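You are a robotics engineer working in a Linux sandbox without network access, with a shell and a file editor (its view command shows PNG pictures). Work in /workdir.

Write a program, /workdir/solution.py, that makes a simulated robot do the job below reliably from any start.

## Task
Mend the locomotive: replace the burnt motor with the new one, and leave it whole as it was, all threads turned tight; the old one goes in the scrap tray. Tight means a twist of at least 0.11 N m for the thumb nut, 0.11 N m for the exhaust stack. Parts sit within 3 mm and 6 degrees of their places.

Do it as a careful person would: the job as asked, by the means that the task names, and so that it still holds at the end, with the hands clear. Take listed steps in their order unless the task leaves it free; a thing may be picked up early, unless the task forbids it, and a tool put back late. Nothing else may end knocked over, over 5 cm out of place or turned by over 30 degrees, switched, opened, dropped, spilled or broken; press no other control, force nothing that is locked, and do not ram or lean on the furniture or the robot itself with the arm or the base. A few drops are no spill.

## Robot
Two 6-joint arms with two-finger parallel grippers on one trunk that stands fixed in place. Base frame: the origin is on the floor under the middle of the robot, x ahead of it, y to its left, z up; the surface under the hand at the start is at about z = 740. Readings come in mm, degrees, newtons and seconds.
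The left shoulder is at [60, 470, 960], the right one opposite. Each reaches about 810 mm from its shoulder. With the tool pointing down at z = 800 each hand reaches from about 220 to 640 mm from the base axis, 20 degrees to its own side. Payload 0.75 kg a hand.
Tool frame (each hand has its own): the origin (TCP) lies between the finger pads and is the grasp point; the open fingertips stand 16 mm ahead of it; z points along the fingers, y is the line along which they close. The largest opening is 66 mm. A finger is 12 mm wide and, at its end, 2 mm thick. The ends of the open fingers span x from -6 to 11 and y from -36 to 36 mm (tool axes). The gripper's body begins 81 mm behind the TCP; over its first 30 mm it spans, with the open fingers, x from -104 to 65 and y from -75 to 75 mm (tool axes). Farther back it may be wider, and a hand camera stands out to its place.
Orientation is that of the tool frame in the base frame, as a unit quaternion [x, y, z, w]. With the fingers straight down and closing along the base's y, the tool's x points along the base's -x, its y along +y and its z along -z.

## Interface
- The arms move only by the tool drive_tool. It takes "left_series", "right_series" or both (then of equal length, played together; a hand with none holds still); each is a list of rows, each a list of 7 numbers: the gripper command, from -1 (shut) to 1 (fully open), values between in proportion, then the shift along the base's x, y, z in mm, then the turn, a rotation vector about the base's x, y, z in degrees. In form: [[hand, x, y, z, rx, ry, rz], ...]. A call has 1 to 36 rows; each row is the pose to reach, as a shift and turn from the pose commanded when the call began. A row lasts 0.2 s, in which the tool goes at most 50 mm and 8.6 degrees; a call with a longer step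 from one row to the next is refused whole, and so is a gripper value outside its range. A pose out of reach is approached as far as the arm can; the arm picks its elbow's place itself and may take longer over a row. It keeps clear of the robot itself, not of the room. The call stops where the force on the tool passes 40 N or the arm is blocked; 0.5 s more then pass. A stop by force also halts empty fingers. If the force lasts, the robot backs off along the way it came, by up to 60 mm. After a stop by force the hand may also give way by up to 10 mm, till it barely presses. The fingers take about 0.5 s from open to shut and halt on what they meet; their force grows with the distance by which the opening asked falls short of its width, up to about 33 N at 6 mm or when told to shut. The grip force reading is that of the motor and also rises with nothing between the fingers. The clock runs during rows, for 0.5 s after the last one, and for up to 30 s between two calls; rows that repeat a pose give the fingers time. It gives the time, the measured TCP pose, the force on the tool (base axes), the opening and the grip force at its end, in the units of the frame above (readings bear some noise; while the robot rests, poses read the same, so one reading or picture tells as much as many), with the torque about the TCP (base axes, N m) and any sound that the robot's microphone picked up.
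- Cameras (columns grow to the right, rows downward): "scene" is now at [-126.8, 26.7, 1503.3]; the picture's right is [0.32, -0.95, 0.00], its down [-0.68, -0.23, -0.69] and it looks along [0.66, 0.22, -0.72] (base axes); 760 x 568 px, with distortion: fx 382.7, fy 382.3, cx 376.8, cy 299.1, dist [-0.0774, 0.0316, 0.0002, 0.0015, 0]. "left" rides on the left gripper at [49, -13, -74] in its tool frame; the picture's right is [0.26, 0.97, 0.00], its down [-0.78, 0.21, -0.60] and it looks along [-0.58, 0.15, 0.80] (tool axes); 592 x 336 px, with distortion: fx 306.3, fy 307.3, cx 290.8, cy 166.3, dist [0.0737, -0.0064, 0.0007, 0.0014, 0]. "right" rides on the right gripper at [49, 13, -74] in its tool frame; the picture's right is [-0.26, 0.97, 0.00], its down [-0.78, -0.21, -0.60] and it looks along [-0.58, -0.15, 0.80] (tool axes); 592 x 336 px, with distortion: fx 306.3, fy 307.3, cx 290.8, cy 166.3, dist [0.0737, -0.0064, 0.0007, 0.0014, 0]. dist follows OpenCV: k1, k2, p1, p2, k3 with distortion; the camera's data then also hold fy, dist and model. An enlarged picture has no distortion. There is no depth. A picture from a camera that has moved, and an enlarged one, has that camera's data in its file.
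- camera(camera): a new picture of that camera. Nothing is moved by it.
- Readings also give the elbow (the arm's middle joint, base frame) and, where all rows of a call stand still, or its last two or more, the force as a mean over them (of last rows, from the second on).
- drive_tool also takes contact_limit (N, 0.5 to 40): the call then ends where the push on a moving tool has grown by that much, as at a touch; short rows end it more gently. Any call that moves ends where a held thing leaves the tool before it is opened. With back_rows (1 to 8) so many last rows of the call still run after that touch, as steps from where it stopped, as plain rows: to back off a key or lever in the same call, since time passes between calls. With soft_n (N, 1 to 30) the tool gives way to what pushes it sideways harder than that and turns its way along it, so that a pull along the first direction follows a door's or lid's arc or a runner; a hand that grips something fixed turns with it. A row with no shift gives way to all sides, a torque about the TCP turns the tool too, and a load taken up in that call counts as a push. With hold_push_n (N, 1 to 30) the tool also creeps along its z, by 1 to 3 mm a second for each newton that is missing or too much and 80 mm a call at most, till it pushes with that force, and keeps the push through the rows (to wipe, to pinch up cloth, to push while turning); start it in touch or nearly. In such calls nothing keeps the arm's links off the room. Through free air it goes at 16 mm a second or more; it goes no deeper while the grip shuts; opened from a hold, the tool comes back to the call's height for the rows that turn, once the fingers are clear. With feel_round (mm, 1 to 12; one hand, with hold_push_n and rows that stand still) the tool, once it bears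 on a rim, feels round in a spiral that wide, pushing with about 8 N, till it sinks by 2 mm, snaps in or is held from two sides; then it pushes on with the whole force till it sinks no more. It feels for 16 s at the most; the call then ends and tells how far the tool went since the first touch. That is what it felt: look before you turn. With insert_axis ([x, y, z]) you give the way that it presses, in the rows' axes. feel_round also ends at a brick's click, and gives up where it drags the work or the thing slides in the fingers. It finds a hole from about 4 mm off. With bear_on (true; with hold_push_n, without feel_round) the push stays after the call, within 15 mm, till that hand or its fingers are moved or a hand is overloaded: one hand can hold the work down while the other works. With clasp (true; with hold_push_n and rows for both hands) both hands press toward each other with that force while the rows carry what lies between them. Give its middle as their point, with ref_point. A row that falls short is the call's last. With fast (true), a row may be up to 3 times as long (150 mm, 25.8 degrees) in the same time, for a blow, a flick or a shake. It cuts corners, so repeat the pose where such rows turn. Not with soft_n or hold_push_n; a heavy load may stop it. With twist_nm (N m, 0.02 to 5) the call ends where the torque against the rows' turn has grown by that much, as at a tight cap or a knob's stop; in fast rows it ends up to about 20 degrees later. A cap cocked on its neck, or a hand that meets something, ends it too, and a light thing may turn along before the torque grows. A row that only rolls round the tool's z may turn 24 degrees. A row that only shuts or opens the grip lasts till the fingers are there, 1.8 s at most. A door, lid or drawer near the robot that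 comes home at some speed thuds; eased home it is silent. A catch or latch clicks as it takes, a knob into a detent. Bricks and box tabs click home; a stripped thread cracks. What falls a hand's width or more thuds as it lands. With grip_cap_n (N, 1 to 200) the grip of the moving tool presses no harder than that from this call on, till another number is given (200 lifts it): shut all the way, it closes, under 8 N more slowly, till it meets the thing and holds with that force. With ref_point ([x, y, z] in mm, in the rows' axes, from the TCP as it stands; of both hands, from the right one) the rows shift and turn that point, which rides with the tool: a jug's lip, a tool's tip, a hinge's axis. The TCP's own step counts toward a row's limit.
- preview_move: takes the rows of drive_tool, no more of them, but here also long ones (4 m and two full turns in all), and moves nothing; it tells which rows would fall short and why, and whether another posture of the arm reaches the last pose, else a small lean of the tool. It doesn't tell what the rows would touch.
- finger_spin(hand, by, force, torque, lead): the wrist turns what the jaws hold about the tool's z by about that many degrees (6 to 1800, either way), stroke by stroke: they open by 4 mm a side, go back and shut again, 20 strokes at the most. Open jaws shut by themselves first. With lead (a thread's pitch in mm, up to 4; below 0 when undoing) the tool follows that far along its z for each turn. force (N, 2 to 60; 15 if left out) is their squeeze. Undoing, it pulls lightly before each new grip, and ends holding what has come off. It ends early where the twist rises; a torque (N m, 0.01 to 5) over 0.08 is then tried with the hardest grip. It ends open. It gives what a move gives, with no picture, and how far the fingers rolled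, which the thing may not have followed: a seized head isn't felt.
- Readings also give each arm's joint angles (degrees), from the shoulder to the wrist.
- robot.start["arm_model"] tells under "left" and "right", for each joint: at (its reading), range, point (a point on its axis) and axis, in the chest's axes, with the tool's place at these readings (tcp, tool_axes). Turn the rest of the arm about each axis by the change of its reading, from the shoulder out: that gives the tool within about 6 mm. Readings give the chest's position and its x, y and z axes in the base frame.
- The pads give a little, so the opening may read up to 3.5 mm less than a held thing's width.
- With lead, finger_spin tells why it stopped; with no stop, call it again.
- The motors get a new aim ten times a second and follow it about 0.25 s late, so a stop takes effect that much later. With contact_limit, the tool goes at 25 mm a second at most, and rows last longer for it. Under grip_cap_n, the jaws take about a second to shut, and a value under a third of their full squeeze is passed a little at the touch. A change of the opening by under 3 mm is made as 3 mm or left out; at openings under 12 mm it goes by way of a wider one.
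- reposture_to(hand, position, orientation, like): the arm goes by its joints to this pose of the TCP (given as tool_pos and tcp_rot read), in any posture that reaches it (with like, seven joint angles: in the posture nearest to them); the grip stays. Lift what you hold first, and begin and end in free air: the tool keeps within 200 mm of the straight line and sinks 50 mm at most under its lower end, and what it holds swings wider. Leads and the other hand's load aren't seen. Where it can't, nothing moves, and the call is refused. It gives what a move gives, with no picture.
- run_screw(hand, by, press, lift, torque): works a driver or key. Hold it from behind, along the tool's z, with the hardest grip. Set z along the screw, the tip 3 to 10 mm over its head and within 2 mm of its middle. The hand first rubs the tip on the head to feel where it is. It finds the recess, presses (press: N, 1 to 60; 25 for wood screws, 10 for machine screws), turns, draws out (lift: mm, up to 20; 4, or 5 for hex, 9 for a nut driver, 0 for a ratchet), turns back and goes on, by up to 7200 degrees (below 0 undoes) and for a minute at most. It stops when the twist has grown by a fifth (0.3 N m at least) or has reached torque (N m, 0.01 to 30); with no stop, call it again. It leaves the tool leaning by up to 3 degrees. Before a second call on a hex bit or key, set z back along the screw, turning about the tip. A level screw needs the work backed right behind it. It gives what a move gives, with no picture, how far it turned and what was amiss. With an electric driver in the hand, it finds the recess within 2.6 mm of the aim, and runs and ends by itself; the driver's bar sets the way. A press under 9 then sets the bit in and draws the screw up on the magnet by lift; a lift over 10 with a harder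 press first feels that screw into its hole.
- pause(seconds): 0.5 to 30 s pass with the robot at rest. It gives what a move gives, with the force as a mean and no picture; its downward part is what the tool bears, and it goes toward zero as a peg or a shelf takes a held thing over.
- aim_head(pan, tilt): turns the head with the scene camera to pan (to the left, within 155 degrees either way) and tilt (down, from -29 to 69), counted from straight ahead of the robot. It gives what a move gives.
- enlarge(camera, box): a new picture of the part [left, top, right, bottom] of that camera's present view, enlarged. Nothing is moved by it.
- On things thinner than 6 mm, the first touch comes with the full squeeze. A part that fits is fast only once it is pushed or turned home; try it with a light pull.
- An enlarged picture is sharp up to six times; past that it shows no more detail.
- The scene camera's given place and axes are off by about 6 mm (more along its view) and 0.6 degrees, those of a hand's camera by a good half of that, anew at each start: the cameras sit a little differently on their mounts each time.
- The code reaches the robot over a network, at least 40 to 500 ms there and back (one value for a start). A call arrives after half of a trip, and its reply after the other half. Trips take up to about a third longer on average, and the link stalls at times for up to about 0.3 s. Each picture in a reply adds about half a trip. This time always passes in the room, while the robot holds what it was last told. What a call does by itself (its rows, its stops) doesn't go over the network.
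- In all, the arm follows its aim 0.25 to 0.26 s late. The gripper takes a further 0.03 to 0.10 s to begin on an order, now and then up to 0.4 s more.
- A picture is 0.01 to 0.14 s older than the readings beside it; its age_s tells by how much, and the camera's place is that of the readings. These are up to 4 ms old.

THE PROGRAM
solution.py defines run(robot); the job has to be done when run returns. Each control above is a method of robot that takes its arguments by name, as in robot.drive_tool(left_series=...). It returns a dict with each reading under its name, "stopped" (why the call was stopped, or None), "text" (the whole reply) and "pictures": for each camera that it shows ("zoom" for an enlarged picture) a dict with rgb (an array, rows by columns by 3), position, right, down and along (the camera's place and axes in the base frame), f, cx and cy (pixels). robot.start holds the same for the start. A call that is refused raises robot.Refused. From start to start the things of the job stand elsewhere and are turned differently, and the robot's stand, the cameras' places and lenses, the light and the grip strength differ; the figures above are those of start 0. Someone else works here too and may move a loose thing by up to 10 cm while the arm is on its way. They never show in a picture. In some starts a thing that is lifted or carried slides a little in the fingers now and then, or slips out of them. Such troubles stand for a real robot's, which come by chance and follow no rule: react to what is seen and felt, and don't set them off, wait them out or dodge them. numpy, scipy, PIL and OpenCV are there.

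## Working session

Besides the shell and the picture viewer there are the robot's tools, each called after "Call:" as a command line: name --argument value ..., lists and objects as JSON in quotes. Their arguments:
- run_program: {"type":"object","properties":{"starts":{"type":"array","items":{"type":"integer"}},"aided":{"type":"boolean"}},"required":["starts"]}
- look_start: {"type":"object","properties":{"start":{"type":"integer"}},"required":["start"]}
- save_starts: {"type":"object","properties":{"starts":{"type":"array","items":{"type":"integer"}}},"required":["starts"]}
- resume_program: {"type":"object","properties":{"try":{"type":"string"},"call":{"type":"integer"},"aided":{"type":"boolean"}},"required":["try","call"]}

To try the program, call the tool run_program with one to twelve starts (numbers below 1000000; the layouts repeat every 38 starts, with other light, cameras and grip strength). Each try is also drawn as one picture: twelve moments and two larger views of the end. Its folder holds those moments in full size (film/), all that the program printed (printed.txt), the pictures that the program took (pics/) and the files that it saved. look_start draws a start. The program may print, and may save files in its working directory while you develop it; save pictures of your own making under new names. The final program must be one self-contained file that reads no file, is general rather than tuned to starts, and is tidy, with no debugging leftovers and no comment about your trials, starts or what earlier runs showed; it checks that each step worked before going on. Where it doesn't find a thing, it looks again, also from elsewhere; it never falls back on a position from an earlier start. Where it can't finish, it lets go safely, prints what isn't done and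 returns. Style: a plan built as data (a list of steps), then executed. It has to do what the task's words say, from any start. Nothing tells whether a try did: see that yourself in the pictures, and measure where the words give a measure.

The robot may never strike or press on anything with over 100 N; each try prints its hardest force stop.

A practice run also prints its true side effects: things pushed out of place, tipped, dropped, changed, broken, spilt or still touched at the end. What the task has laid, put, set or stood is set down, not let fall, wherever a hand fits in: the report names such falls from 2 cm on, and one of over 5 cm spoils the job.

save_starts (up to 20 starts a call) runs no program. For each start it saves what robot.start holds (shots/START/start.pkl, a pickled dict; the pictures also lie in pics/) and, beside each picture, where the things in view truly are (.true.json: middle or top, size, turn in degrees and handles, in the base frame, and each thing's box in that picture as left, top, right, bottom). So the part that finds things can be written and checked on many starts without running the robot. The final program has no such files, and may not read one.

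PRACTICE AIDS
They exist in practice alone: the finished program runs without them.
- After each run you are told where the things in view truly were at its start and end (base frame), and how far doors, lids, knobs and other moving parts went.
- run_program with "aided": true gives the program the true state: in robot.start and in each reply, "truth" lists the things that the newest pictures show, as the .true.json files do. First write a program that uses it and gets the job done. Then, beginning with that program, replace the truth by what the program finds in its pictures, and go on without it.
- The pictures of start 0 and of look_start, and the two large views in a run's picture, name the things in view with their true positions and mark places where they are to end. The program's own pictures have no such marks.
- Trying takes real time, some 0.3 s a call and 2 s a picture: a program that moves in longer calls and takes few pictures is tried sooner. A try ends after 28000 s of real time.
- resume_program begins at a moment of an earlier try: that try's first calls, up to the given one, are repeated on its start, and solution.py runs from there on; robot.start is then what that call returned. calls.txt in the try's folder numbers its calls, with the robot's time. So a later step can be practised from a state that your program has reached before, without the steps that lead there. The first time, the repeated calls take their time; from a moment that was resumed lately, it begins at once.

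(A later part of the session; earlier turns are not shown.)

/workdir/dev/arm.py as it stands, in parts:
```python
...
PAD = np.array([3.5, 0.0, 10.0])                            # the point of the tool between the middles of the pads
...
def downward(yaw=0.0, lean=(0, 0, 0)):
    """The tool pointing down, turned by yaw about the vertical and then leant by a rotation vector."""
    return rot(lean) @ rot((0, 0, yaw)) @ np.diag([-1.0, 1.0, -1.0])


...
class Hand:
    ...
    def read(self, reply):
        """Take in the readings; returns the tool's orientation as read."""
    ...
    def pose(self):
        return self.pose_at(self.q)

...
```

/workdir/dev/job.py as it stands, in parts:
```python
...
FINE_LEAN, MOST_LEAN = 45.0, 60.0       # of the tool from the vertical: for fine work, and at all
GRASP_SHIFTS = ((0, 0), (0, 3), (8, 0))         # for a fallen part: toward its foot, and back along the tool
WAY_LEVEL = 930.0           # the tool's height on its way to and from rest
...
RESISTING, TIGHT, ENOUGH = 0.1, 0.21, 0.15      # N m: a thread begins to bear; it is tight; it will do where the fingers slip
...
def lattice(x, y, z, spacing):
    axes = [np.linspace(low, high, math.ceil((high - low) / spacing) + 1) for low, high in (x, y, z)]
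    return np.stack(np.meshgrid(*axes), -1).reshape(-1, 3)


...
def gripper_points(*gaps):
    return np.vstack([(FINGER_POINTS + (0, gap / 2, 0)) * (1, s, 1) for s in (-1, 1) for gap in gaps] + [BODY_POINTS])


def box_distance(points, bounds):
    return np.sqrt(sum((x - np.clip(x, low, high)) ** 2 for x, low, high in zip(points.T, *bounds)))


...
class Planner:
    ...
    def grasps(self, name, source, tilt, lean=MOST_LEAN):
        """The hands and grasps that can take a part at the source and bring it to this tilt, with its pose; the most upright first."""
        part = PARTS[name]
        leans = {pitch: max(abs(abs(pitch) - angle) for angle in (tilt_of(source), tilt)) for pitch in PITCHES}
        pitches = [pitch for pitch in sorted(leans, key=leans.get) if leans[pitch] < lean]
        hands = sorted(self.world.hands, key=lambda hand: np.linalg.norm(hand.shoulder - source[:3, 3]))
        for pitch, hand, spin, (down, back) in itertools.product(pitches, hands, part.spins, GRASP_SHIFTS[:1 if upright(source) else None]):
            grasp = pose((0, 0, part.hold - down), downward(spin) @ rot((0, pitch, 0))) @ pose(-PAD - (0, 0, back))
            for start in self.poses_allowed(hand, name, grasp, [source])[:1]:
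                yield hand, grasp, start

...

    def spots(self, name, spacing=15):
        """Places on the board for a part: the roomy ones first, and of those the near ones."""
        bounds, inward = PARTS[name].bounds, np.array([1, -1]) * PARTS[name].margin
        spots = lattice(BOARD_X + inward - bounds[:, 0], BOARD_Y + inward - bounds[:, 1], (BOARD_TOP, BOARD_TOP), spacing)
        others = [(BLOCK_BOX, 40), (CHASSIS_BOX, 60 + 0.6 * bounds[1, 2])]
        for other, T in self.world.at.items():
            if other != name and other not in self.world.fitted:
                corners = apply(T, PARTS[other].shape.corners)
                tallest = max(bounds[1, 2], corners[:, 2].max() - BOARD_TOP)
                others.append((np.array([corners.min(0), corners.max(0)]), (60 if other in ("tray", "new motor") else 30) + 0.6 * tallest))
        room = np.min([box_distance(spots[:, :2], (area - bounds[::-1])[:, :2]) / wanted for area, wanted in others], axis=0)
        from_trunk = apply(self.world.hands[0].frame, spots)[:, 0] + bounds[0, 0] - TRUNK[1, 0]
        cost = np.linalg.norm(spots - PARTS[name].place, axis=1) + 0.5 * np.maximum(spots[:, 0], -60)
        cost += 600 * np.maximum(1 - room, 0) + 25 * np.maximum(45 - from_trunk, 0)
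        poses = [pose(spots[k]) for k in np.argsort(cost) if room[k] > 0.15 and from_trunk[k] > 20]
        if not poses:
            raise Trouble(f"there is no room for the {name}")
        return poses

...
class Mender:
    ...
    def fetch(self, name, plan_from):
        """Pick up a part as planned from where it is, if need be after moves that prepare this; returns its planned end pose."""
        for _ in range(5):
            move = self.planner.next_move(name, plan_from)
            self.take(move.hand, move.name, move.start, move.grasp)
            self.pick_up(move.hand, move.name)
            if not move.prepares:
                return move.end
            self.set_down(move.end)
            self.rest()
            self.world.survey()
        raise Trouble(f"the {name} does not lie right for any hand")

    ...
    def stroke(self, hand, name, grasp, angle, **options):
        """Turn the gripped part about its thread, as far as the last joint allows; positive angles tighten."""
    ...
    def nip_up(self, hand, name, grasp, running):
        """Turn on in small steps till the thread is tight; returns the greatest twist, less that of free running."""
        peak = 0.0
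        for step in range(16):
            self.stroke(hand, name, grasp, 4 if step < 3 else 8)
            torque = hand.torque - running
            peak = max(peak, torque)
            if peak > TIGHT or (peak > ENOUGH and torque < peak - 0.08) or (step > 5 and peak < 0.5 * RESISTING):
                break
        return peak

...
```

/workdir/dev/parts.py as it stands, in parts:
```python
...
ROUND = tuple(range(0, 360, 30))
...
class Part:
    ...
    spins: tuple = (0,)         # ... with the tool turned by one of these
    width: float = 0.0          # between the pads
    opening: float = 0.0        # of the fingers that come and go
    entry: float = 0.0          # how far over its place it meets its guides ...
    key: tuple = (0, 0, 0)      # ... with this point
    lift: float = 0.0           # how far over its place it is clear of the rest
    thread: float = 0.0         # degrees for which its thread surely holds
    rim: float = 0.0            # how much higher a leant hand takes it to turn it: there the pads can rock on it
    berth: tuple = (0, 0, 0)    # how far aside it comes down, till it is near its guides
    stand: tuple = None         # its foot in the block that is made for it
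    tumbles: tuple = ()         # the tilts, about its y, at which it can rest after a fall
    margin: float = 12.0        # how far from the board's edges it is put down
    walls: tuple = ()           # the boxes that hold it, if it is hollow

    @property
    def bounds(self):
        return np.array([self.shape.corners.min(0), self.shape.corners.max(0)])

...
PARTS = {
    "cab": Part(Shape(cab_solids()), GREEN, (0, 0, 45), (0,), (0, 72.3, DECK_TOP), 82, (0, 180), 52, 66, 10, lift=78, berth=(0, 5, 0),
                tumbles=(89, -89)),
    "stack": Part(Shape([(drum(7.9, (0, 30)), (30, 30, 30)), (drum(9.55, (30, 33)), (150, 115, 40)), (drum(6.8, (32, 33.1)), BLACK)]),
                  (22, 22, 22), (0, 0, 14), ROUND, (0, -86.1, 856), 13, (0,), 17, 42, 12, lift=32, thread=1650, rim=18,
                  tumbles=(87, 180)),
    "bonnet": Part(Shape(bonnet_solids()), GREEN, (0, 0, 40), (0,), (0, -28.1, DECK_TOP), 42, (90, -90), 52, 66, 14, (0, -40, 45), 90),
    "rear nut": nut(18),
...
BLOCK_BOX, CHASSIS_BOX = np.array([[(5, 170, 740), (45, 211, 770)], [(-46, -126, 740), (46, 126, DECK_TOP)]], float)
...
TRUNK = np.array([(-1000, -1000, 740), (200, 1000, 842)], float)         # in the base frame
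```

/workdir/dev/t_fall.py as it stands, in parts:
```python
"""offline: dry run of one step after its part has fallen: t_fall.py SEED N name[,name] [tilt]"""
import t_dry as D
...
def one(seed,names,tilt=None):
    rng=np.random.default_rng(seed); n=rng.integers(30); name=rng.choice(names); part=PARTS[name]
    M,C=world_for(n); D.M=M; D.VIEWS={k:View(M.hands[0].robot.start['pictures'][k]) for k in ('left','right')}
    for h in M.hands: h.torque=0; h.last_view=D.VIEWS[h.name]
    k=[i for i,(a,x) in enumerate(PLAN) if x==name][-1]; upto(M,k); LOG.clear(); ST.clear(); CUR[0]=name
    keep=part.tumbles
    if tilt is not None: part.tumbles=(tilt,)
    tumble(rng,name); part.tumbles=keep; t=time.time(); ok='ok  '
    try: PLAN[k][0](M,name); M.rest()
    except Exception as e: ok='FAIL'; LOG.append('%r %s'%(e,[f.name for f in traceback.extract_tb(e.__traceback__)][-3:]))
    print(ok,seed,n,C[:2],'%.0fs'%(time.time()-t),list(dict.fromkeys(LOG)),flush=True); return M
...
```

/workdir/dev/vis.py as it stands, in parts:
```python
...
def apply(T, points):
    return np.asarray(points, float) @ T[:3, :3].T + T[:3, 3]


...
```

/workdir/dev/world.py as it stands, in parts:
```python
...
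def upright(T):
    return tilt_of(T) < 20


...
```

```bash
cd /workdir/dev; python - <<'EOF'
def sub(f,a,b):
    s=open(f).read(); assert s.count(a)==1,(f,a,s.count(a)); open(f,'w').write(s.replace(a,b))
P,J='parts.py','job.py'
sub(P,"    berth: tuple","    leeway: float = 0.0         # how much higher it may be taken where the fingers lack room\n    berth: tuple")
sub(P,"14, (0, -40, 45), 90),","14, (0, -40, 45), 90,\n                   leeway=13),")
sub(J,"GRASP_SHIFTS = ((0, 0), (0, 3), (8, 0))         # for a fallen part: toward its foot, and back along the tool",
      "GRASP_SHIFTS = ((0, 0), (0, 3), (-8, 0))        # for a fallen part: toward its top, and back along the tool")
sub(J,"""        for pitch, hand, spin, (down, back) in itertools.product(pitches, hands, part.spins, GRASP_SHIFTS[:1 if upright(source) else None]):
            grasp = pose((0, 0, part.hold - down),""","""        shifts = sorted({(0, 0), (part.leeway, 0)}) if upright(source) else GRASP_SHIFTS
        for pitch, hand, (up, back), spin in itertools.product(pitches, hands, shifts, part.spins):
            grasp = pose((0, 0, part.hold + up),""")
sub(J,"""        poses = [pose(spots[k]) for k in np.argsort(cost)""","""        if PARTS[name].likeness != ROUND:
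            cost += 3000 * self.crampedness(name, spots)
        poses = [pose(spots[k]) for k in np.argsort(cost)""")
sub(J,"""    def spots(self, name, spacing=15):
""","""    def crampedness(self, name, spots):
        \"\"\"For each spot: the share of the places round it at which the chassis or the trunk leaves the fingers no room.\"\"\"
        part = PARTS[name]

        def room(points):
            points = (spots[:, None] + points).reshape(-1, 3)
            distances = box_distance(points, CHASSIS_BOX), box_distance(apply(self.world.hands[0].frame, points), TRUNK)
            return np.min(distances, axis=0).reshape(len(spots), -1).min(1)

        grasp = pose((0, 0, part.hold + part.leeway), downward(part.spins[0])) @ pose(-PAD)
        near = (np.linalg.norm(spots[:, None] - spots, axis=2) < 100) & (room(lattice(*part.bounds.T, 30)) > 0)
        return near @ (room(apply(grasp, gripper_points(part.opening))) < 3).astype(float) / (near.sum(1) + 1)

    def spots(self, name, spacing=15):
""")
sub(J,"        for _ in range(5):\n            move = self.planner.next_move","        for _ in range(7):\n            move = self.planner.next_move")
sub(J,"""        peak = 0.0
        for step in range(16):
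            self.stroke(hand, name, grasp, 4 if step < 3 else 8)
            torque = hand.torque - running
            peak = max(peak, torque)
            if peak > TIGHT or (peak > ENOUGH and torque < peak - 0.08) or (step > 5 and peak < 0.5 * RESISTING):
                break
""","""        torques = []
        for step in range(16):
            self.stroke(hand, name, grasp, 4 if step < 3 else 8)
            torques.append(hand.torque - running)
            peak = max(torques)
            slipping = peak > ENOUGH and step > 3 and max(torques[-2:]) < peak - 0.06
            if peak > TIGHT or slipping or (step > 5 and peak < 0.5 * RESISTING):
                break
""")
sub('t_fall.py',"n=rng.integers(30)","n=rng.integers(38)")
EOF
export OMP_NUM_THREADS=1; (python t_plan.py 0 1 2 3 4 5 6 8 9 11 > /tmp/a.txt & python t_plan.py 26 29 30 31 32 33 34 35 36 37 > /tmp/b.txt; wait); cat /tmp/a.txt /tmp/b.txt | sed 's/[lr][+-][0-9]*(\([-0-9]*\),\([-0-9]*\))/&/g' | cut -c1-330
```

```text
0 [435. 105.] 3s ca l+0(37,27)@-136,236 | st l~7.0@-138,-89 | bo l+0(136,142)@-136,44 | re l~1.0@-138,-164 | fr l~1.0@-94,-134 | ba l+0(134,100)@75,278 | bu VIA bul+26(106,145)@-128,-237 t0 r+0(-6,3) | ne l+0(-13,-14) | ba l+0(100,134) | bo l+0(142,136) | ca l+0(27,37)
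1 [435.  55.] 2s ca l+0(42,34)@-136,251 | st r~5.0@-138,-89 | bo l+12(133,134)@-136,44 | re l~1.0@83,178 | fr l~6.5@-138,-134 | ba l+0(138,108)@75,264 | bu r+26(127,44) | ne l+0(-10,-11) | ba l+0(108,138) | bo l+12(134,133) | ca l+0(34,42)
2 [435. -95.] 3s ca r+18(-119,-121)@-136,-242 | st r~1.0@-138,-89 | bo r+0(-46,-29)@-136,44 | re r~1.0@-5,-178 | fr r~1.0@-94,-119 | ba r+0(133,113)@75,-176 | bu r+0(-16,11) | ne l+42(64,117) | ba r+0(113,133) | bo r+0(-29,-46) | ca r+18(-121,-119)
3 [485. -45.] 1s ca l+26(-119,-98)@-122,281 | st r~1.0@-138,-89 | bo r+12(126,95)@-150,-265 | re r~10.5@-123,14 | fr r~1.5@-123,74 | ba r+12(127,96)@-42,-234 | bu r+6(131,-12) | ne l+42(76,110) | ba r+12(96,127) | bo r+12(95,126) | ca l+26(-98,-119)
4 [435. -45.] 5s ca l+18(-119,-108)@-122,281 | st r~1.0@-138,-89 | bo r+0(-43,-58)@-136,-280 | re r~4.0@-123,14 | fr r~1.0@-123,74 | ba r+0(-42,-58)@-27,-220 | bu r+0(-12,-12) | ne VIA nel+102(114,-78)@74,200 t90 VIA nel-48(62,-115)@95,237 t0 l+26(-70,130) [4s] | ba r+0(-58,-42) | bo r+0(-58,-43) | ca l+18(-108,-119)
5 [385. -45.] 1s ca l+0(-126,-130)@-49,191 | st r~1.0@-94,-209 | bo r+0(-39,-35)@-92,-103 | re r~1.0@-79,-283 | fr r~1.0@-79,-343 | ba r+0(-38,-54)@-27,-220 | bu r+0(-8,-10) | ne l+18(71,140) | ba r+0(-54,-38) | bo r+0(-35,-39) | ca l+0(-130,-126)
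6 [435.   5.] 1s ca l+0(45,45)@-136,221 | st r~1.0@-138,-89 | bo r+12(133,103)@-136,-280 | re l~4.5@-123,14 | fr r~1.5@-108,-149 | ba r+12(135,109)@-27,-205 | bu r+6(138,-5) | ne l+12(0,136) | ba r+12(109,135) | bo r+12(103,133) | ca l+0(45,45)
8 [385. -95.] 3s ca r+6(-122,-137)@-93,-212 | st r~1.0@-94,-358 | bo r+0(-42,-24)@-92,133 | re r~1.0@-94,0 | fr r~1.0@38,-178 | ba r+0(-41,-39)@-101,-102 | bu r+0(-11,12) | ne l+34(7,129) | ba r+0(-39,-41) | bo r+0(-24,-42) | ca r+6(-137,-122)
9 [385.   5.] 2s ca l+0(50,27)@-93,340 | st r~1.0@-94,-209 | bo r+0(-35,-31)@-92,-103 | re l~1.0@83,268 | fr r~1.0@-79,-283 | ba r+0(-35,-48)@-27,-220 | bu r+0(-5,-3) | ne l+6(7,143) | ba r+0(-48,-35) | bo r+0(-31,-35) | ca l+0(27,50)
11 [385.  55.] 2s ca l+0(46,39)@-93,221 | st r~1.0@-94,-209 | bo l+0(143,114)@80,222 | re l~1.0@-64,357 | fr l~1.0@-94,-89 | ba l+0(142,147)@-101,58 | bu r+12(142,1) | ne l+0(-154,-7) | ba l+0(147,142) | bo l+0(114,143) | ca l+0(39,46)
26 [385. 105.] 3s ca l+0(41,22)@-93,266 | st l~1.0@-123,-179 | bo l+0(140,134)@-92,133 | re l~1.0@38,357 | fr l~1.0@97,357 | ba l+0(139,118)@75,146 | bu r+26(136,-39) | ne l+0(-12,-10) | ba l+0(118,139) | bo l+0(134,140) | ca l+0(22,41)
29 [485. 105.] 1s ca l+0(34,26)@-136,221 | st l~13.5@-138,-89 | bo l+12(125,124)@-150,44 | re l~1.0@97,253 | fr l~6.0@-153,-164 | ba l+0(131,99)@45,278 | bu VIA bul+26(107,144)@-165,-237 t0 r+0(-7,0) | ne l+0(16,-18) | ba l+0(99,131) | bo l+12(124,125) | ca l+0(26,34)
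30 [385.   5.] 1s ca l+0(50,35)@-93,295 | st r~1.0@-94,-209 | bo r+0(-35,-31)@-92,-103 | re l~1.0@53,328 | fr r~1.0@-79,-283 | ba r+0(-35,-48)@-27,-220 | bu r+0(-5,-3) | ne l+6(-52,143) | ba r+0(-48,-35) | bo r+0(-31,-35) | ca l+0(35,50)
31 [435.   5.] 1s ca l+0(45,15)@66,340 | st r~1.0@-138,-89 | bo r+12(133,103)@-136,-280 | re l~4.5@-123,14 | fr r~1.5@-108,-149 | ba r+12(135,109)@-27,-205 | bu r+6(138,-5) | ne l+12(4,136) | ba r+12(109,135) | bo r+12(103,133) | ca l+0(15,45)
32 [485. 105.] 2s ca l+0(34,45)@-136,71 | st l~13.5@-138,-89 | bo l+12(125,85)@-150,251 | re l~1.0@83,253 | fr l~6.0@-153,-164 | ba l+0(131,100)@31,278 | bu VIA bul+26(107,144)@-165,-237 t0 r+0(-7,0) | ne l+0(13,-18) | ba l+0(100,131) | bo l+12(85,125) | ca l+0(45,34)
33 [485. -45.] 1s ca l+26(-119,-93)@-136,221 | st r~1.0@-138,-89 | bo r+12(126,95)@-150,-265 | re r~10.5@-123,14 | fr r~1.5@-123,74 | ba r+12(127,96)@-42,-234 | bu r+6(131,-12) | ne l+42(44,110) | ba r+12(96,127) | bo r+12(95,126) | ca l+26(-93,-119)
34 [485. -95.] 9s ca r+26(-119,-96)@-136,71 | st r~1.0@-138,-89 | bo r+0(-50,-67)@-150,-265 | re r~3.5@-49,-193 | fr r~1.0@-64,-253 | ba r+0(-49,-52)@-101,-132 | bu r+0(-19,10) | ne VIA nel+12(-139,14)@-128,237 t0 r-34(-43,-86) [8s] | ba r+0(-52,-49) | bo r+0(-67,-50) | ca r+26(-96,-119)
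35 [385.  55.] 2s ca l+0(46,32)@-93,266 | st r~1.0@-94,-209 | bo l+0(143,155)@-92,-103 | re l~1.0@-94,89 | fr l~1.0@-94,29 | ba l+0(142,123)@75,146 | bu r+12(142,1) | ne l+0(-10,-7) | ba l+0(123,142) | bo l+0(155,143) | ca l+0(32,46)
36 [385.   5.] 1s ca l+0(50,44)@-93,236 | st r~1.0@-94,-209 | bo r+0(-35,-31)@-92,-103 | re l~1.0@-94,29 | fr r~1.0@-79,-283 | ba r+0(-35,-49)@-27,-220 | bu r+0(-5,-3) | ne l+6(0,143) | ba r+0(-49,-35) | bo r+0(-31,-35) | ca l+0(44,50)
37 [435.  55.] 2s ca l+0(42,16)@-136,340 | st r~5.0@-138,-89 | bo l+12(133,134)@-136,44 | re l~1.0@-138,193 | fr l~6.5@97,193 | ba l+0(138,105)@60,293 | bu r+26(127,44) | ne l+0(3,-11) | ba l+0(105,138) | fr VIA frl+0(-64,3)@-53,198 t0  | bo l+12(134,133) | ca l+0(16,42)
```

```bash
cd /workdir; cmp solution.py dev/solution_v9.py && echo "solution = v9"; wc -l solution.py dev/vis.py dev/parts.py dev/arm.py dev/world.py dev/job.py; nproc; for m in vis parts arm world job; do diff dev/${m}_v9.py dev/$m.py; done
```

```text
solution = v9
  1889 solution.py
   316 dev/vis.py
   163 dev/parts.py
   361 dev/arm.py
   392 dev/world.py
   674 dev/job.py
  3795 total
2
107a108
>     leeway: float = 0.0         # how much higher it may be taken where the fingers lack room
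141c142,143
<     "bonnet": Part(Shape(bonnet_solids()), GREEN, (0, 0, 40), (0,), (0, -28.1, DECK_TOP), 42, (90, -90), 52, 66, 14, (0, -40, 45), 90),
---
>     "bonnet": Part(Shape(bonnet_solids()), GREEN, (0, 0, 40), (0,), (0, -28.1, DECK_TOP), 42, (90, -90), 52, 66, 14, (0, -40, 45), 90,
>                    leeway=13),
12c12
< GRASP_SHIFTS = ((0, 0), (0, 3), (8, 0))         # for a fallen part: toward its foot, and back along the tool
---
> GRASP_SHIFTS = ((0, 0), (0, 3), (-8, 0))        # for a fallen part: toward its top, and back along the tool
109,110c109,111
<         for pitch, hand, spin, (down, back) in itertools.product(pitches, hands, part.spins, GRASP_SHIFTS[:1 if upright(source) else None]):
<             grasp = pose((0, 0, part.hold - down), downward(spin) @ rot((0, pitch, 0))) @ pose(-PAD - (0, 0, back))
---
>         shifts = sorted({(0, 0), (part.leeway, 0)}) if upright(source) else GRASP_SHIFTS
>         for pitch, hand, (up, back), spin in itertools.product(pitches, hands, shifts, part.spins):
>             grasp = pose((0, 0, part.hold + up), downward(spin) @ rot((0, pitch, 0))) @ pose(-PAD - (0, 0, back))
183a185,197
>     def crampedness(self, name, spots):
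>         """For each spot: the share of the places round it at which the chassis or the trunk leaves the fingers no room."""
>         part = PARTS[name]
> 
>         def room(points):
>             points = (spots[:, None] + points).reshape(-1, 3)
>             distances = box_distance(points, CHASSIS_BOX), box_distance(apply(self.world.hands[0].frame, points), TRUNK)
>             return np.min(distances, axis=0).reshape(len(spots), -1).min(1)
> 
>         grasp = pose((0, 0, part.hold + part.leeway), downward(part.spins[0])) @ pose(-PAD)
>         near = (np.linalg.norm(spots[:, None] - spots, axis=2) < 100) & (room(lattice(*part.bounds.T, 30)) > 0)
>         return near @ (room(apply(grasp, gripper_points(part.opening))) < 3).astype(float) / (near.sum(1) + 1)
> 
197a212,213
>         if PARTS[name].likeness != ROUND:
>             cost += 3000 * self.crampedness(name, spots)
346c362
<         for _ in range(5):
---
>         for _ in range(7):
488c504
<         peak = 0.0
---
>         torques = []
491,493c507,510
<             torque = hand.torque - running
<             peak = max(peak, torque)
<             if peak > TIGHT or (peak > ENOUGH and torque < peak - 0.08) or (step > 5 and peak < 0.5 * RESISTING):
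---
>             torques.append(hand.torque - running)
>             peak = max(torques)
>             slipping = peak > ENOUGH and step > 3 and max(torques[-2:]) < peak - 0.06
>             if peak > TIGHT or slipping or (step > 5 and peak < 0.5 * RESISTING):
```

```bash
cd /workdir; cat dev/world.py
```

```text
from arm import *
from parts import *


# ---------------------------------------------------------------- what is where

PLANAR = np.array([1, 1, 0.02, 0.01, 0.01, 1])
SEEN, GLIMPSED = 0.45, 0.35         # shares of a thing's outline that a picture has to show


def match(view, things, names, pivot, sigma, **options):
    """Fit the named things, as one rigid group, to the picture."""
    return fit(view, list(things.values()), [k for k, name in enumerate(things) if name in names], pivot, sigma, **options)


def is_sure(found):
    return bool(found) and found.score > SEEN + 0.08


def better(near, far):
    """Of the fits of a near and a far search, the near one, unless the other is clearly better."""
    return far if far and far.score > (near.score + 0.1 if near else GLIMPSED) else near


def fingers(tool, gap):
    return {s: (shape, tool @ pose((0, s * gap / 2, 0))) for s, shape in FINGERS.items()}


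def frame_round(view, point, radius):
    """A box of the picture that holds a ball round the point."""
    size = np.array([view.width, view.height])
    half = size * np.clip(radius * view.f / np.linalg.norm(point - view.pose[:3, 3]) / view.width, 1 / 12, 0.5)
    middle = np.clip(view.project(point), half, size - half)
    return [round(v) for v in (*(middle - half), *(middle + half))]


def peaks(view, colour, radius, background, allowed, count=4):
    """The patches that look most like this colour would on grey, as (likeness, middle); their radius is in pixels."""
    wanted = tones(colour) - tones(GREY)
    miss = np.linalg.norm((view.tones - background - wanted) * (0.5, 1, 1), axis=2) / np.linalg.norm(wanted * (0.5, 1, 1))
    likeness = cv2.GaussianBlur((np.exp(-2 * miss ** 2) * allowed).astype(np.float32), (0, 0), radius / 2)
    tops = np.argwhere((likeness == cv2.dilate(likeness, np.ones((2 * int(radius) + 1,) * 2))) & (likeness > 0.15))
    return sorted(((likeness[y, x], (x, y)) for y, x in tops), reverse=True)[:count]


def best_view(views, point):
    """The picture that shows the point farthest from its border."""
    return min(views, key=lambda view: np.abs(view.project(point) / (view.width, view.height) - 0.5).max())


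def difference(view, earlier):
    """How much each pixel of a close-up differs from an earlier close-up of the same camera."""
    mapping = view.K @ np.linalg.inv(earlier.K)
    before = cv2.warpPerspective(earlier.tones, mapping, (view.width, view.height), borderMode=cv2.BORDER_REPLICATE)
    return np.linalg.norm(cv2.GaussianBlur(view.tones - before, (0, 0), 2), axis=2)


def turned(T, part):
    """The poses in which a part looks as it does at T."""
    return [T @ pose(rotation=rot((0, 0, yaw))) for yaw in part.likeness]


def resting_poses(part):
    """How a part can rest with its mark over the origin of a level surface."""
    period = 360 / len(part.likeness)
    turns = [rot((0, 0, yaw)) @ rot((0, tilt, 0)) for tilt in (0, *part.tumbles) for yaw in ROUND if tilt % 180 or yaw < period]
    return [pose((*-(R @ part.mark)[:2], -(part.shape.corners @ R[2]).min()), R) for R in turns]


def tilt_of(T):
    return math.degrees(math.acos(np.clip(T[2, 2], -1, 1)))


def upright(T):
    return tilt_of(T) < 20


def underside(name, T):
    """The height of a part's lowest point."""
    return apply(T, PARTS[name].shape.corners)[:, 2].min()


class World:
    """Where the things are, in the work frame, and the ways to see it."""

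    def __init__(self, robot, hands):
        self.robot, self.hands = robot, hands
        self.at = {name: pose(part.place) for name, part in PARTS.items() if name not in ("new motor", "tray")}
        self.fitted = set(self.at)      # the parts that sit in their places on the chassis
        self.scrapped = set()           # the parts that lie in the tray
        self.last_seen = {}             # where the parts were whose places are not known ...
        self.last_tiles = {}            # ... and how the board looked then
        self.refuted = []               # (name, pose) of what a hand's camera did not bear out
        self.held = None                # (hand, name, the part's pose in the tool frame)
        self.scene = None               # the scene camera's whole view ...
        self.tiles = []                 # ... and its latest close-ups of the board

    def things(self, hand=None, tool=None):
        things = {"board": (BOARD, np.eye(4)), "chassis": (CHASSIS, np.eye(4))}
        things.update({name: (PARTS[name].shape, T) for name, T in self.at.items()})
        if hand:
            tool = hand.pose if tool is None else tool
            things.update(fingers(tool, hand.gap))
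            if self.held:
                things[self.held[1]] = (PARTS[self.held[1]].shape, tool @ self.held[2])
        return things

    @property
    def loco(self):
        return {"chassis", *self.fitted}

    @property
    def loose(self):
        return set(PARTS) - self.fitted - self.scrapped - {self.held and self.held[1]}

    def forget(self, name):
        self.last_seen[name], self.last_tiles[name] = self.at.pop(name), self.tiles
        return self.last_seen[name]

    # ---- with the scene camera

    def close_up(self, point, radius):
        box = frame_round(self.scene, np.asarray(point, float), radius)
        view = View(self.robot.enlarge(camera="scene", box=box)["pictures"]["zoom"])
        view.pose = self.scene.pose
        return view

    def move_frame(self, motion):
        self.scene.pose = inv(motion) @ self.scene.pose
        for hand in self.hands:
            hand.frame = hand.frame @ motion

    def find_loco(self):
        """Find the locomotive, and lay the work frame on it."""
        for pan, tilt in ((0, 52), (25, 48), (-25, 48)):
            self.robot.aim_head(pan=pan, tilt=tilt)
            self.tiles, self.last_tiles = [], {}
            self.scene = View(self.robot.camera(camera="scene")["pictures"]["scene"])
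            pixels = np.stack(np.meshgrid(np.arange(self.scene.width), np.arange(self.scene.height)), -1)
            below = self.scene.on_level(pixels, 830).reshape(*pixels.shape[:2], 3)
            in_reach = (np.abs(below[..., :2] - (430, 0)) < (230, 400)).all(-1)
            radius = 40 * self.scene.f / 900
            for _, (x, y) in peaks(self.scene, GREEN, radius, np.median(self.scene.tones, axis=(0, 1)), in_reach):
                view = self.close_up(below[y, x], 330)
                for yaw in sorted(ROUND, key=lambda yaw: min(yaw, 360 - yaw)):
                    frame = pose((*below[y, x, :2], 0), rot((0, 0, yaw)))
                    view.pose = inv(frame) @ self.scene.pose
                    found = match(view, self.things(), self.loco | {"board"}, (0, 0, 800), (40, 40, 8, 0.5, 0.5, 12),
                                  reach=70, turns=(-12, -6, 0, 6, 12))
                    if found.score > GLIMPSED - 0.1:
                        self.move_frame(frame @ twist(found.x * (1, 1, 0, 0, 0, 1), np.zeros(3)))
                        found = match(self.close_up((0, 0, 780), 330), self.things(), self.loco | {"board"}, (0, 0, 780),
                                      (6, 6, 6, 0.6, 0.6, 0.6), reach=20)
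                        self.scene.pose = inv(found.motion) @ self.scene.pose
                        return
        raise Trouble("the locomotive is not to be seen")

    def follow_loco(self, view):
        """Keep the work frame on the locomotive, should it have been moved with or on its board."""
        names, sigma = self.loco | {"board"}, PLANAR * (1, 1, 1, 1, 1, 0.25)
        found = match(view, self.things(), names, (0, 0, 780), 4 * sigma, reach=12)
        if found.score < GLIMPSED:
            found = better(found, match(view, self.things(), names, (0, 0, 780), 50 * sigma, reach=180, turns=range(-15, 16, 5), tries=6))
        if found.score < GLIMPSED - 0.1:
            raise Trouble("the board is not where it was")
        self.move_frame(found.motion)
        view.pose = self.scene.pose
        found = match(view, self.things(), self.loco, (0, 0, 790), 2 * PLANAR, reach=12)
        self.move_frame(found.motion if found.score > GLIMPSED else np.eye(4))

    def survey(self, wanted=()):
        """See where the loose things lie now, and look for the wanted ones. One that shows nowhere counts as hidden where it was."""
        tiles = [self.close_up((-30, y, 760), 220) for y in (0, -230, 230)]
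        self.follow_loco(tiles[0])
        for view in tiles:
            view.pose = self.scene.pose
        unseen = {}
        for name in sorted(self.loose & set(self.at)):
            score, T = self.confirm(best_view(tiles, self.at[name][:3, 3]), name, self.at[name])
            if score < GLIMPSED:
                unseen[name] = self.forget(name)
            else:
                self.at[name] = T
        self.tiles = tiles
        self.last_tiles = {name: earlier for name, earlier in self.last_tiles.items() if name in self.loose - set(self.at)}
        for name in sorted({*wanted, *unseen} & self.loose - set(self.at), reverse=True):
            if not self.search(self.tiles, name) and name in unseen:
                self.at[name] = unseen[name]

    def confirm(self, view, name, T, spread=6.0, turn=6.0):
        """How well a part is seen to rest near T, and its pose there."""
        part = PARTS[name]
        things = {**self.things(), name: (part.shape, T)}
        middle = apply(T, part.mark)
        turns = (0,) if part.likeness == ROUND and abs(T[2, 2]) > 0.9 else (-2 * turn, 0, 2 * turn)
        reach = 2 * spread * view.f / np.linalg.norm(middle - view.pose[:3, 3])
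        found = match(view, things, {name}, middle, np.r_[spread, spread, turn * PLANAR[2:]], reach=reach, turns=turns)
        return (found.score if found.count > 15 else 0.0), found.motion @ T

    def search(self, views, name, hand=None):
        """Look for a loose part in these pictures: on the bare board, where it belongs, then on other tops. Notes it if it is found."""
        part, best = PARTS[name], GLIMPSED
        in_place = [(best_view(views, place), [pose(place)]) for place in (part.place, part.stand) if place]
        bodies = list(self.things(hand).values())
        for guesses in (self.guesses(views, name, bodies, [GREY]), in_place, self.guesses(views, name, bodies, TOP_COLOURS)):
            for view, poses in guesses:
                for T in poses:
                    score, T = self.confirm(view, name, T, part.spread, 8)
                    score *= self.likelihood(name, T) * view.inside(view.project(apply(T, part.shape.corners))).mean()
                    if score > best and self.is_in_sight(view, name, T) and (guesses is in_place or self.is_borne(name, T)):
                        best, self.at[name] = score, T
                if best > SEEN:
                    return True
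        return best > GLIMPSED

    def likelihood(self, name, T):
        """A weight for a pose: a part rather stands than lies, is not turned round, and is not where it was looked for in vain."""
        if len(PARTS[name].likeness) == 1 and T[:2, 1] @ self.last_seen[name][:2, 1] < -0.1:
            return 0.0
        refuted = any(np.linalg.norm(T[:3, 3] - at[:3, 3]) < 8 and T[:3, 2] @ at[:3, 2] > 0.9
                      for other, at in self.refuted if other == name)
        return (1 if upright(T) else 0.9) * (0.7 if refuted else 1)

    def suspect(self, name, bodies, points):
        """Whether a lost part may be at these points: it was near, or the scene camera does not show them as it did."""
        if not self.last_tiles.get(name):
            return np.ones(points.shape[:-1], bool)
        rays = points - self.scene.pose[:3, 3]
        distance = np.linalg.norm(rays, axis=-1)
        depth = cast(bodies, self.scene.pose[:3, 3], (rays / distance[..., None]).reshape(-1, 3))[0].reshape(distance.shape)
        same = np.zeros(distance.shape, bool)
        for tile, earlier in zip(self.tiles, self.last_tiles[name]):
            pixels = tile.project(points)
            same |= tile.inside(pixels) & (sample(difference(tile, earlier), pixels) < 0.1)
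        near = np.linalg.norm((points - apply(self.last_seen[name], PARTS[name].mark))[..., :2], axis=-1) < 40
        return ~same | (depth < distance - 5) | (near & (underside(name, self.last_seen[name]) < OVER_BOARD))

    def guesses(self, views, name, bodies, colours):
        """For the patches in a part's colour on the tops that have these colours: the picture, and how the part might rest there."""
        part, patches = PARTS[name], []
        for view in views:
            small = np.stack(np.meshgrid(np.arange(2, view.width, 4), np.arange(2, view.height, 4)), -1)
            eye, rays = view.pose[:3, 3], view.rays(small)
            depth, shades, _ = cast(bodies, eye, rays)
            board, tops = ((np.abs(shades[:, None] - among).max(-1) < 1).any(-1).reshape(small.shape[:2]) for among in ([GREY], colours))
            if board.sum() > 200:
                background = np.median(view.tones[2::4, 2::4][board], axis=0)
                tops &= self.suspect(name, bodies, (eye + rays * (np.minimum(depth, 3000)[:, None] - 10)).reshape(*board.shape, 3))
                tops = cv2.resize(tops.astype(np.uint8), (view.width, view.height), interpolation=cv2.INTER_NEAREST)
                radius = 0.4 * np.ptp(part.bounds, axis=0).min() * view.f * -view.pose[2, 2] / (view.pose[2, 3] - BOARD_TOP)
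                patches += [(likeness, pixel, view) for likeness, pixel in peaks(view, part.colour, radius, background, tops)]
        tried = []
        for _, pixel, view in sorted(patches, key=lambda patch: -patch[0]):
            spot = view.on_level(pixel, BOARD_TOP)[0]
            if len(tried) < 4 and all(np.linalg.norm(spot - other) > part.spread for other in tried):
                tried.append(spot)
                poses = [pose((*view.on_level(pixel, level + apply(T, part.mark)[2])[0, :2], level)) @ T
                         for level in TOP_LEVELS for T in resting_poses(part)]
                yield best_view(views, spot), [T for T in poses if self.likelihood(name, T) and self.is_borne(name, T)]

    def is_borne(self, name, T):
        """Whether there is a top right under a part at T."""
        bodies = [body for other, body in self.things().items() if other != name]
        depth = cast(bodies, np.r_[apply(T, PARTS[name].mark)[:2], 1000], np.array([[0, 0, -1.0]]))[0][0]
        return abs(1000 - depth - underside(name, T)) < 1.5

    def is_in_sight(self, view, name, T):
        """Whether a part at T would show, and is not just another one that is known to be there."""
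        rays = apply(T, 0.5 * (PARTS[name].shape.corners + PARTS[name].mark)) - view.pose[:3, 3]
        distance = np.linalg.norm(rays, axis=1)
        others = [(PARTS[other].shape, at) for other, at in self.at.items() if other not in (name, "tray")]
        return np.mean(cast(others, view.pose[:3, 3], rays / distance[:, None])[0] > distance) > 0.3

    def off_place(self, name):
        """How far across a part is from its place on the chassis."""
        return np.linalg.norm((self.at[name][:3, 3] - PARTS[name].place)[:2])

    def on_chassis(self, name):
        return underside(name, self.at[name]) > OVER_BOARD

    def check_fitted(self, name):
        """Count a part as fitted if it is seen in its place."""
        view = self.close_up((0, 0, 810), 170)
        self.follow_loco(view)
        view.pose = self.scene.pose
        place = min(turned(pose(PARTS[name].place), PARTS[name]), key=lambda T: abs(offset(T, self.at[name])[5]))
        score, seen = self.confirm(view, name, place, 3, 3)
        miss = offset(place, seen)
        if score < GLIMPSED or np.linalg.norm(miss[:2]) > 2.4 or abs(miss[5]) > 3:
            return False
        self.at[name] = place
        self.fitted.add(name)
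        return True

    def check_scrapped(self, name):
        """Count a part as scrapped if something dark is seen in the red tray."""
        if "tray" not in self.at:
            return False
        tray = self.at["tray"]
        view = self.close_up(tray[:3, 3], 110)
        inside = np.stack(np.meshgrid(np.arange(-40, 41), np.arange(-50, 51), [22]), -1)[:, :, 0]
        redness = sample(view.tones, view.project(apply(tray, inside)))[..., 1]
        if np.mean(redness < 0.5 * np.median(redness)) > 0.025:
            self.scrapped.add(name)
        return name in self.scrapped

    # ---- with a hand's camera

    def calibrate(self, hand):
        """Find how the camera sits on the hand, from the fingers in its picture."""
        view = hand.view()
        view.pose = hand.stated_mount
        things = {**fingers(np.eye(4), hand.gap), "backdrop": (BACKDROP, np.eye(4))}
        found = match(view, things, set(FINGERS), (0, 0, 0), (3, 3, 3, 0.3, 0.3, 0.3), reach=30)
        if found.score < 0.7:
            raise Trouble(f"the {hand.name} camera does not show its fingers")
        hand.mount = inv(found.motion) @ hand.stated_mount

    def sight_loco(self, hand, view, things, needed=True):
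        """The locomotive's motion against where the hand takes it to be."""
        sigma = 1.5 * np.maximum(np.sqrt(np.diag(hand.pose_doubt())), (1, 1, 1, 0.4, 0.4, 0.4))
        pivot = hand.pose[:3, 3]
        found = match(view, things, self.loco, pivot, sigma, reach=15, tries=2)
        if needed and found.score < SEEN:
            wide = match(view, things, self.loco | {"board"}, pivot, np.maximum(sigma, (6, 6, 6, 2, 2, 2)),
                         reach=45, turns=(-6, -4, -2, 0, 2, 4, 6), tries=5, heights=(0,) if found.score > GLIMPSED else (0, -12, 12))
            found = max(found, wide, key=lambda f: f.score)
        if needed and found.score < GLIMPSED:
            raise Trouble(f"the {hand.name} camera does not find the locomotive")
        return found

    def take_bearings(self, hand, needed=True):
        """Correct the hand's pose by what its camera sees of the locomotive; a held part may hide it where it is not needed."""
        view = hand.view()
        found = self.sight_loco(hand, view, self.things(hand), needed)
        if found.score > GLIMPSED and found.count > 60:
            hand.learn(inv(found.motion) @ hand.pose, found.info)
        view.pose = hand.pose @ hand.mount
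        return view

    def sight(self, hand, view, name, T, sigma, heights=(0,)):
        """The fit of a part near T to a picture that may show the hand's fingers, or None."""
        part = PARTS[name]
        middle = apply(T, (0, 0, part.hold))
        reach = 3 * sigma[0] * view.f / np.linalg.norm(middle - view.pose[:3, 3])
        found = match(view, {**self.things(hand), name: (part.shape, T)}, {name}, middle, sigma,
                      reach=reach, turns=(-sigma[5], 0, sigma[5]), heights=heights)
        return found if found.score > GLIMPSED - 0.07 and found.count > 25 else None

    def sight_loose(self, hand, view, name, T):
        """The pose of a loose part that should be near T; if it is not there, its place is forgotten."""
        tilt = 3 if underside(name, T) > OVER_BOARD else 0.7
        near = self.sight(hand, view, name, T, (4, 4, 2.5, tilt, tilt, 4))
        found = better(near, self.sight(hand, view, name, T, (14, 14, 6, tilt, tilt, 10), (0,) if is_sure(near) else (0, -9, 9)))
        if not found or np.linalg.norm(found.x[:2]) > 15:
            self.refuted.append((name, self.forget(name)))
            raise Trouble(f"the {name} is not where it was")
        return found.motion @ T

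    def sight_held(self, view):
        """See how the held part sits in the fingers; returns the covariance of that."""
        hand, name, grip = self.held
        tilt = 0.7 if PARTS[name].thread else 4
        found = self.sight(hand, view, name, hand.pose @ grip, (2.5, 2.5, 2.5, tilt, tilt, tilt))
        if not is_sure(found):      # it may have slid
            found = better(found, self.sight(hand, view, name, hand.pose @ grip, (4, 4, 8, 4, 4, 4), (0, -6, -12, -18)))
        if not found:
            return np.diag([4, 4, 4, 1, 1, 1.0])
        self.held = hand, name, inv(hand.pose) @ found.motion @ hand.pose @ grip
        return found.doubt(view)

    def sight_over_place(self):
        """See where the held part hangs over the locomotive, with the hand's camera and the scene camera."""
        hand = self.held[0]
        doubt = self.sight_held(self.take_bearings(hand, needed=False)) + hand.pose_doubt()
        _, name, grip = self.held
        view = self.close_up((0, 0, 840), 150)
        loco = match(view, self.things(hand), self.loco, (0, 0, 790), 2 * PLANAR, reach=8)
        view.pose = inv(loco.motion) @ view.pose
        found = self.sight(hand, view, name, hand.pose @ grip, (2, 2, 2, 0.7, 0.7, 1.5))
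        if found and loco.score > GLIMPSED - 0.07:
            x = doubt @ np.linalg.solve(doubt + found.doubt(view), found.x)
            self.held = hand, name, inv(hand.pose) @ twist(x, found.pivot) @ hand.pose @ grip

    def height_over_place(self, hand, name, grip):
        """How far a gripped part is seen to be over its place, be the locomotive lifted along or not."""
        view, T = hand.view(), hand.pose @ grip
        found = self.sight(hand, view, name, T, (2, 2, 2, 0.7, 0.7, 0.7))
        things = self.things(hand)
        things["gripped"] = things.pop(name)[0], T
        loco = self.sight_loco(hand, view, things)
        return (inv(loco.motion) @ (found.motion @ T if found else T))[2, 3] - PARTS[name].place[2]
```

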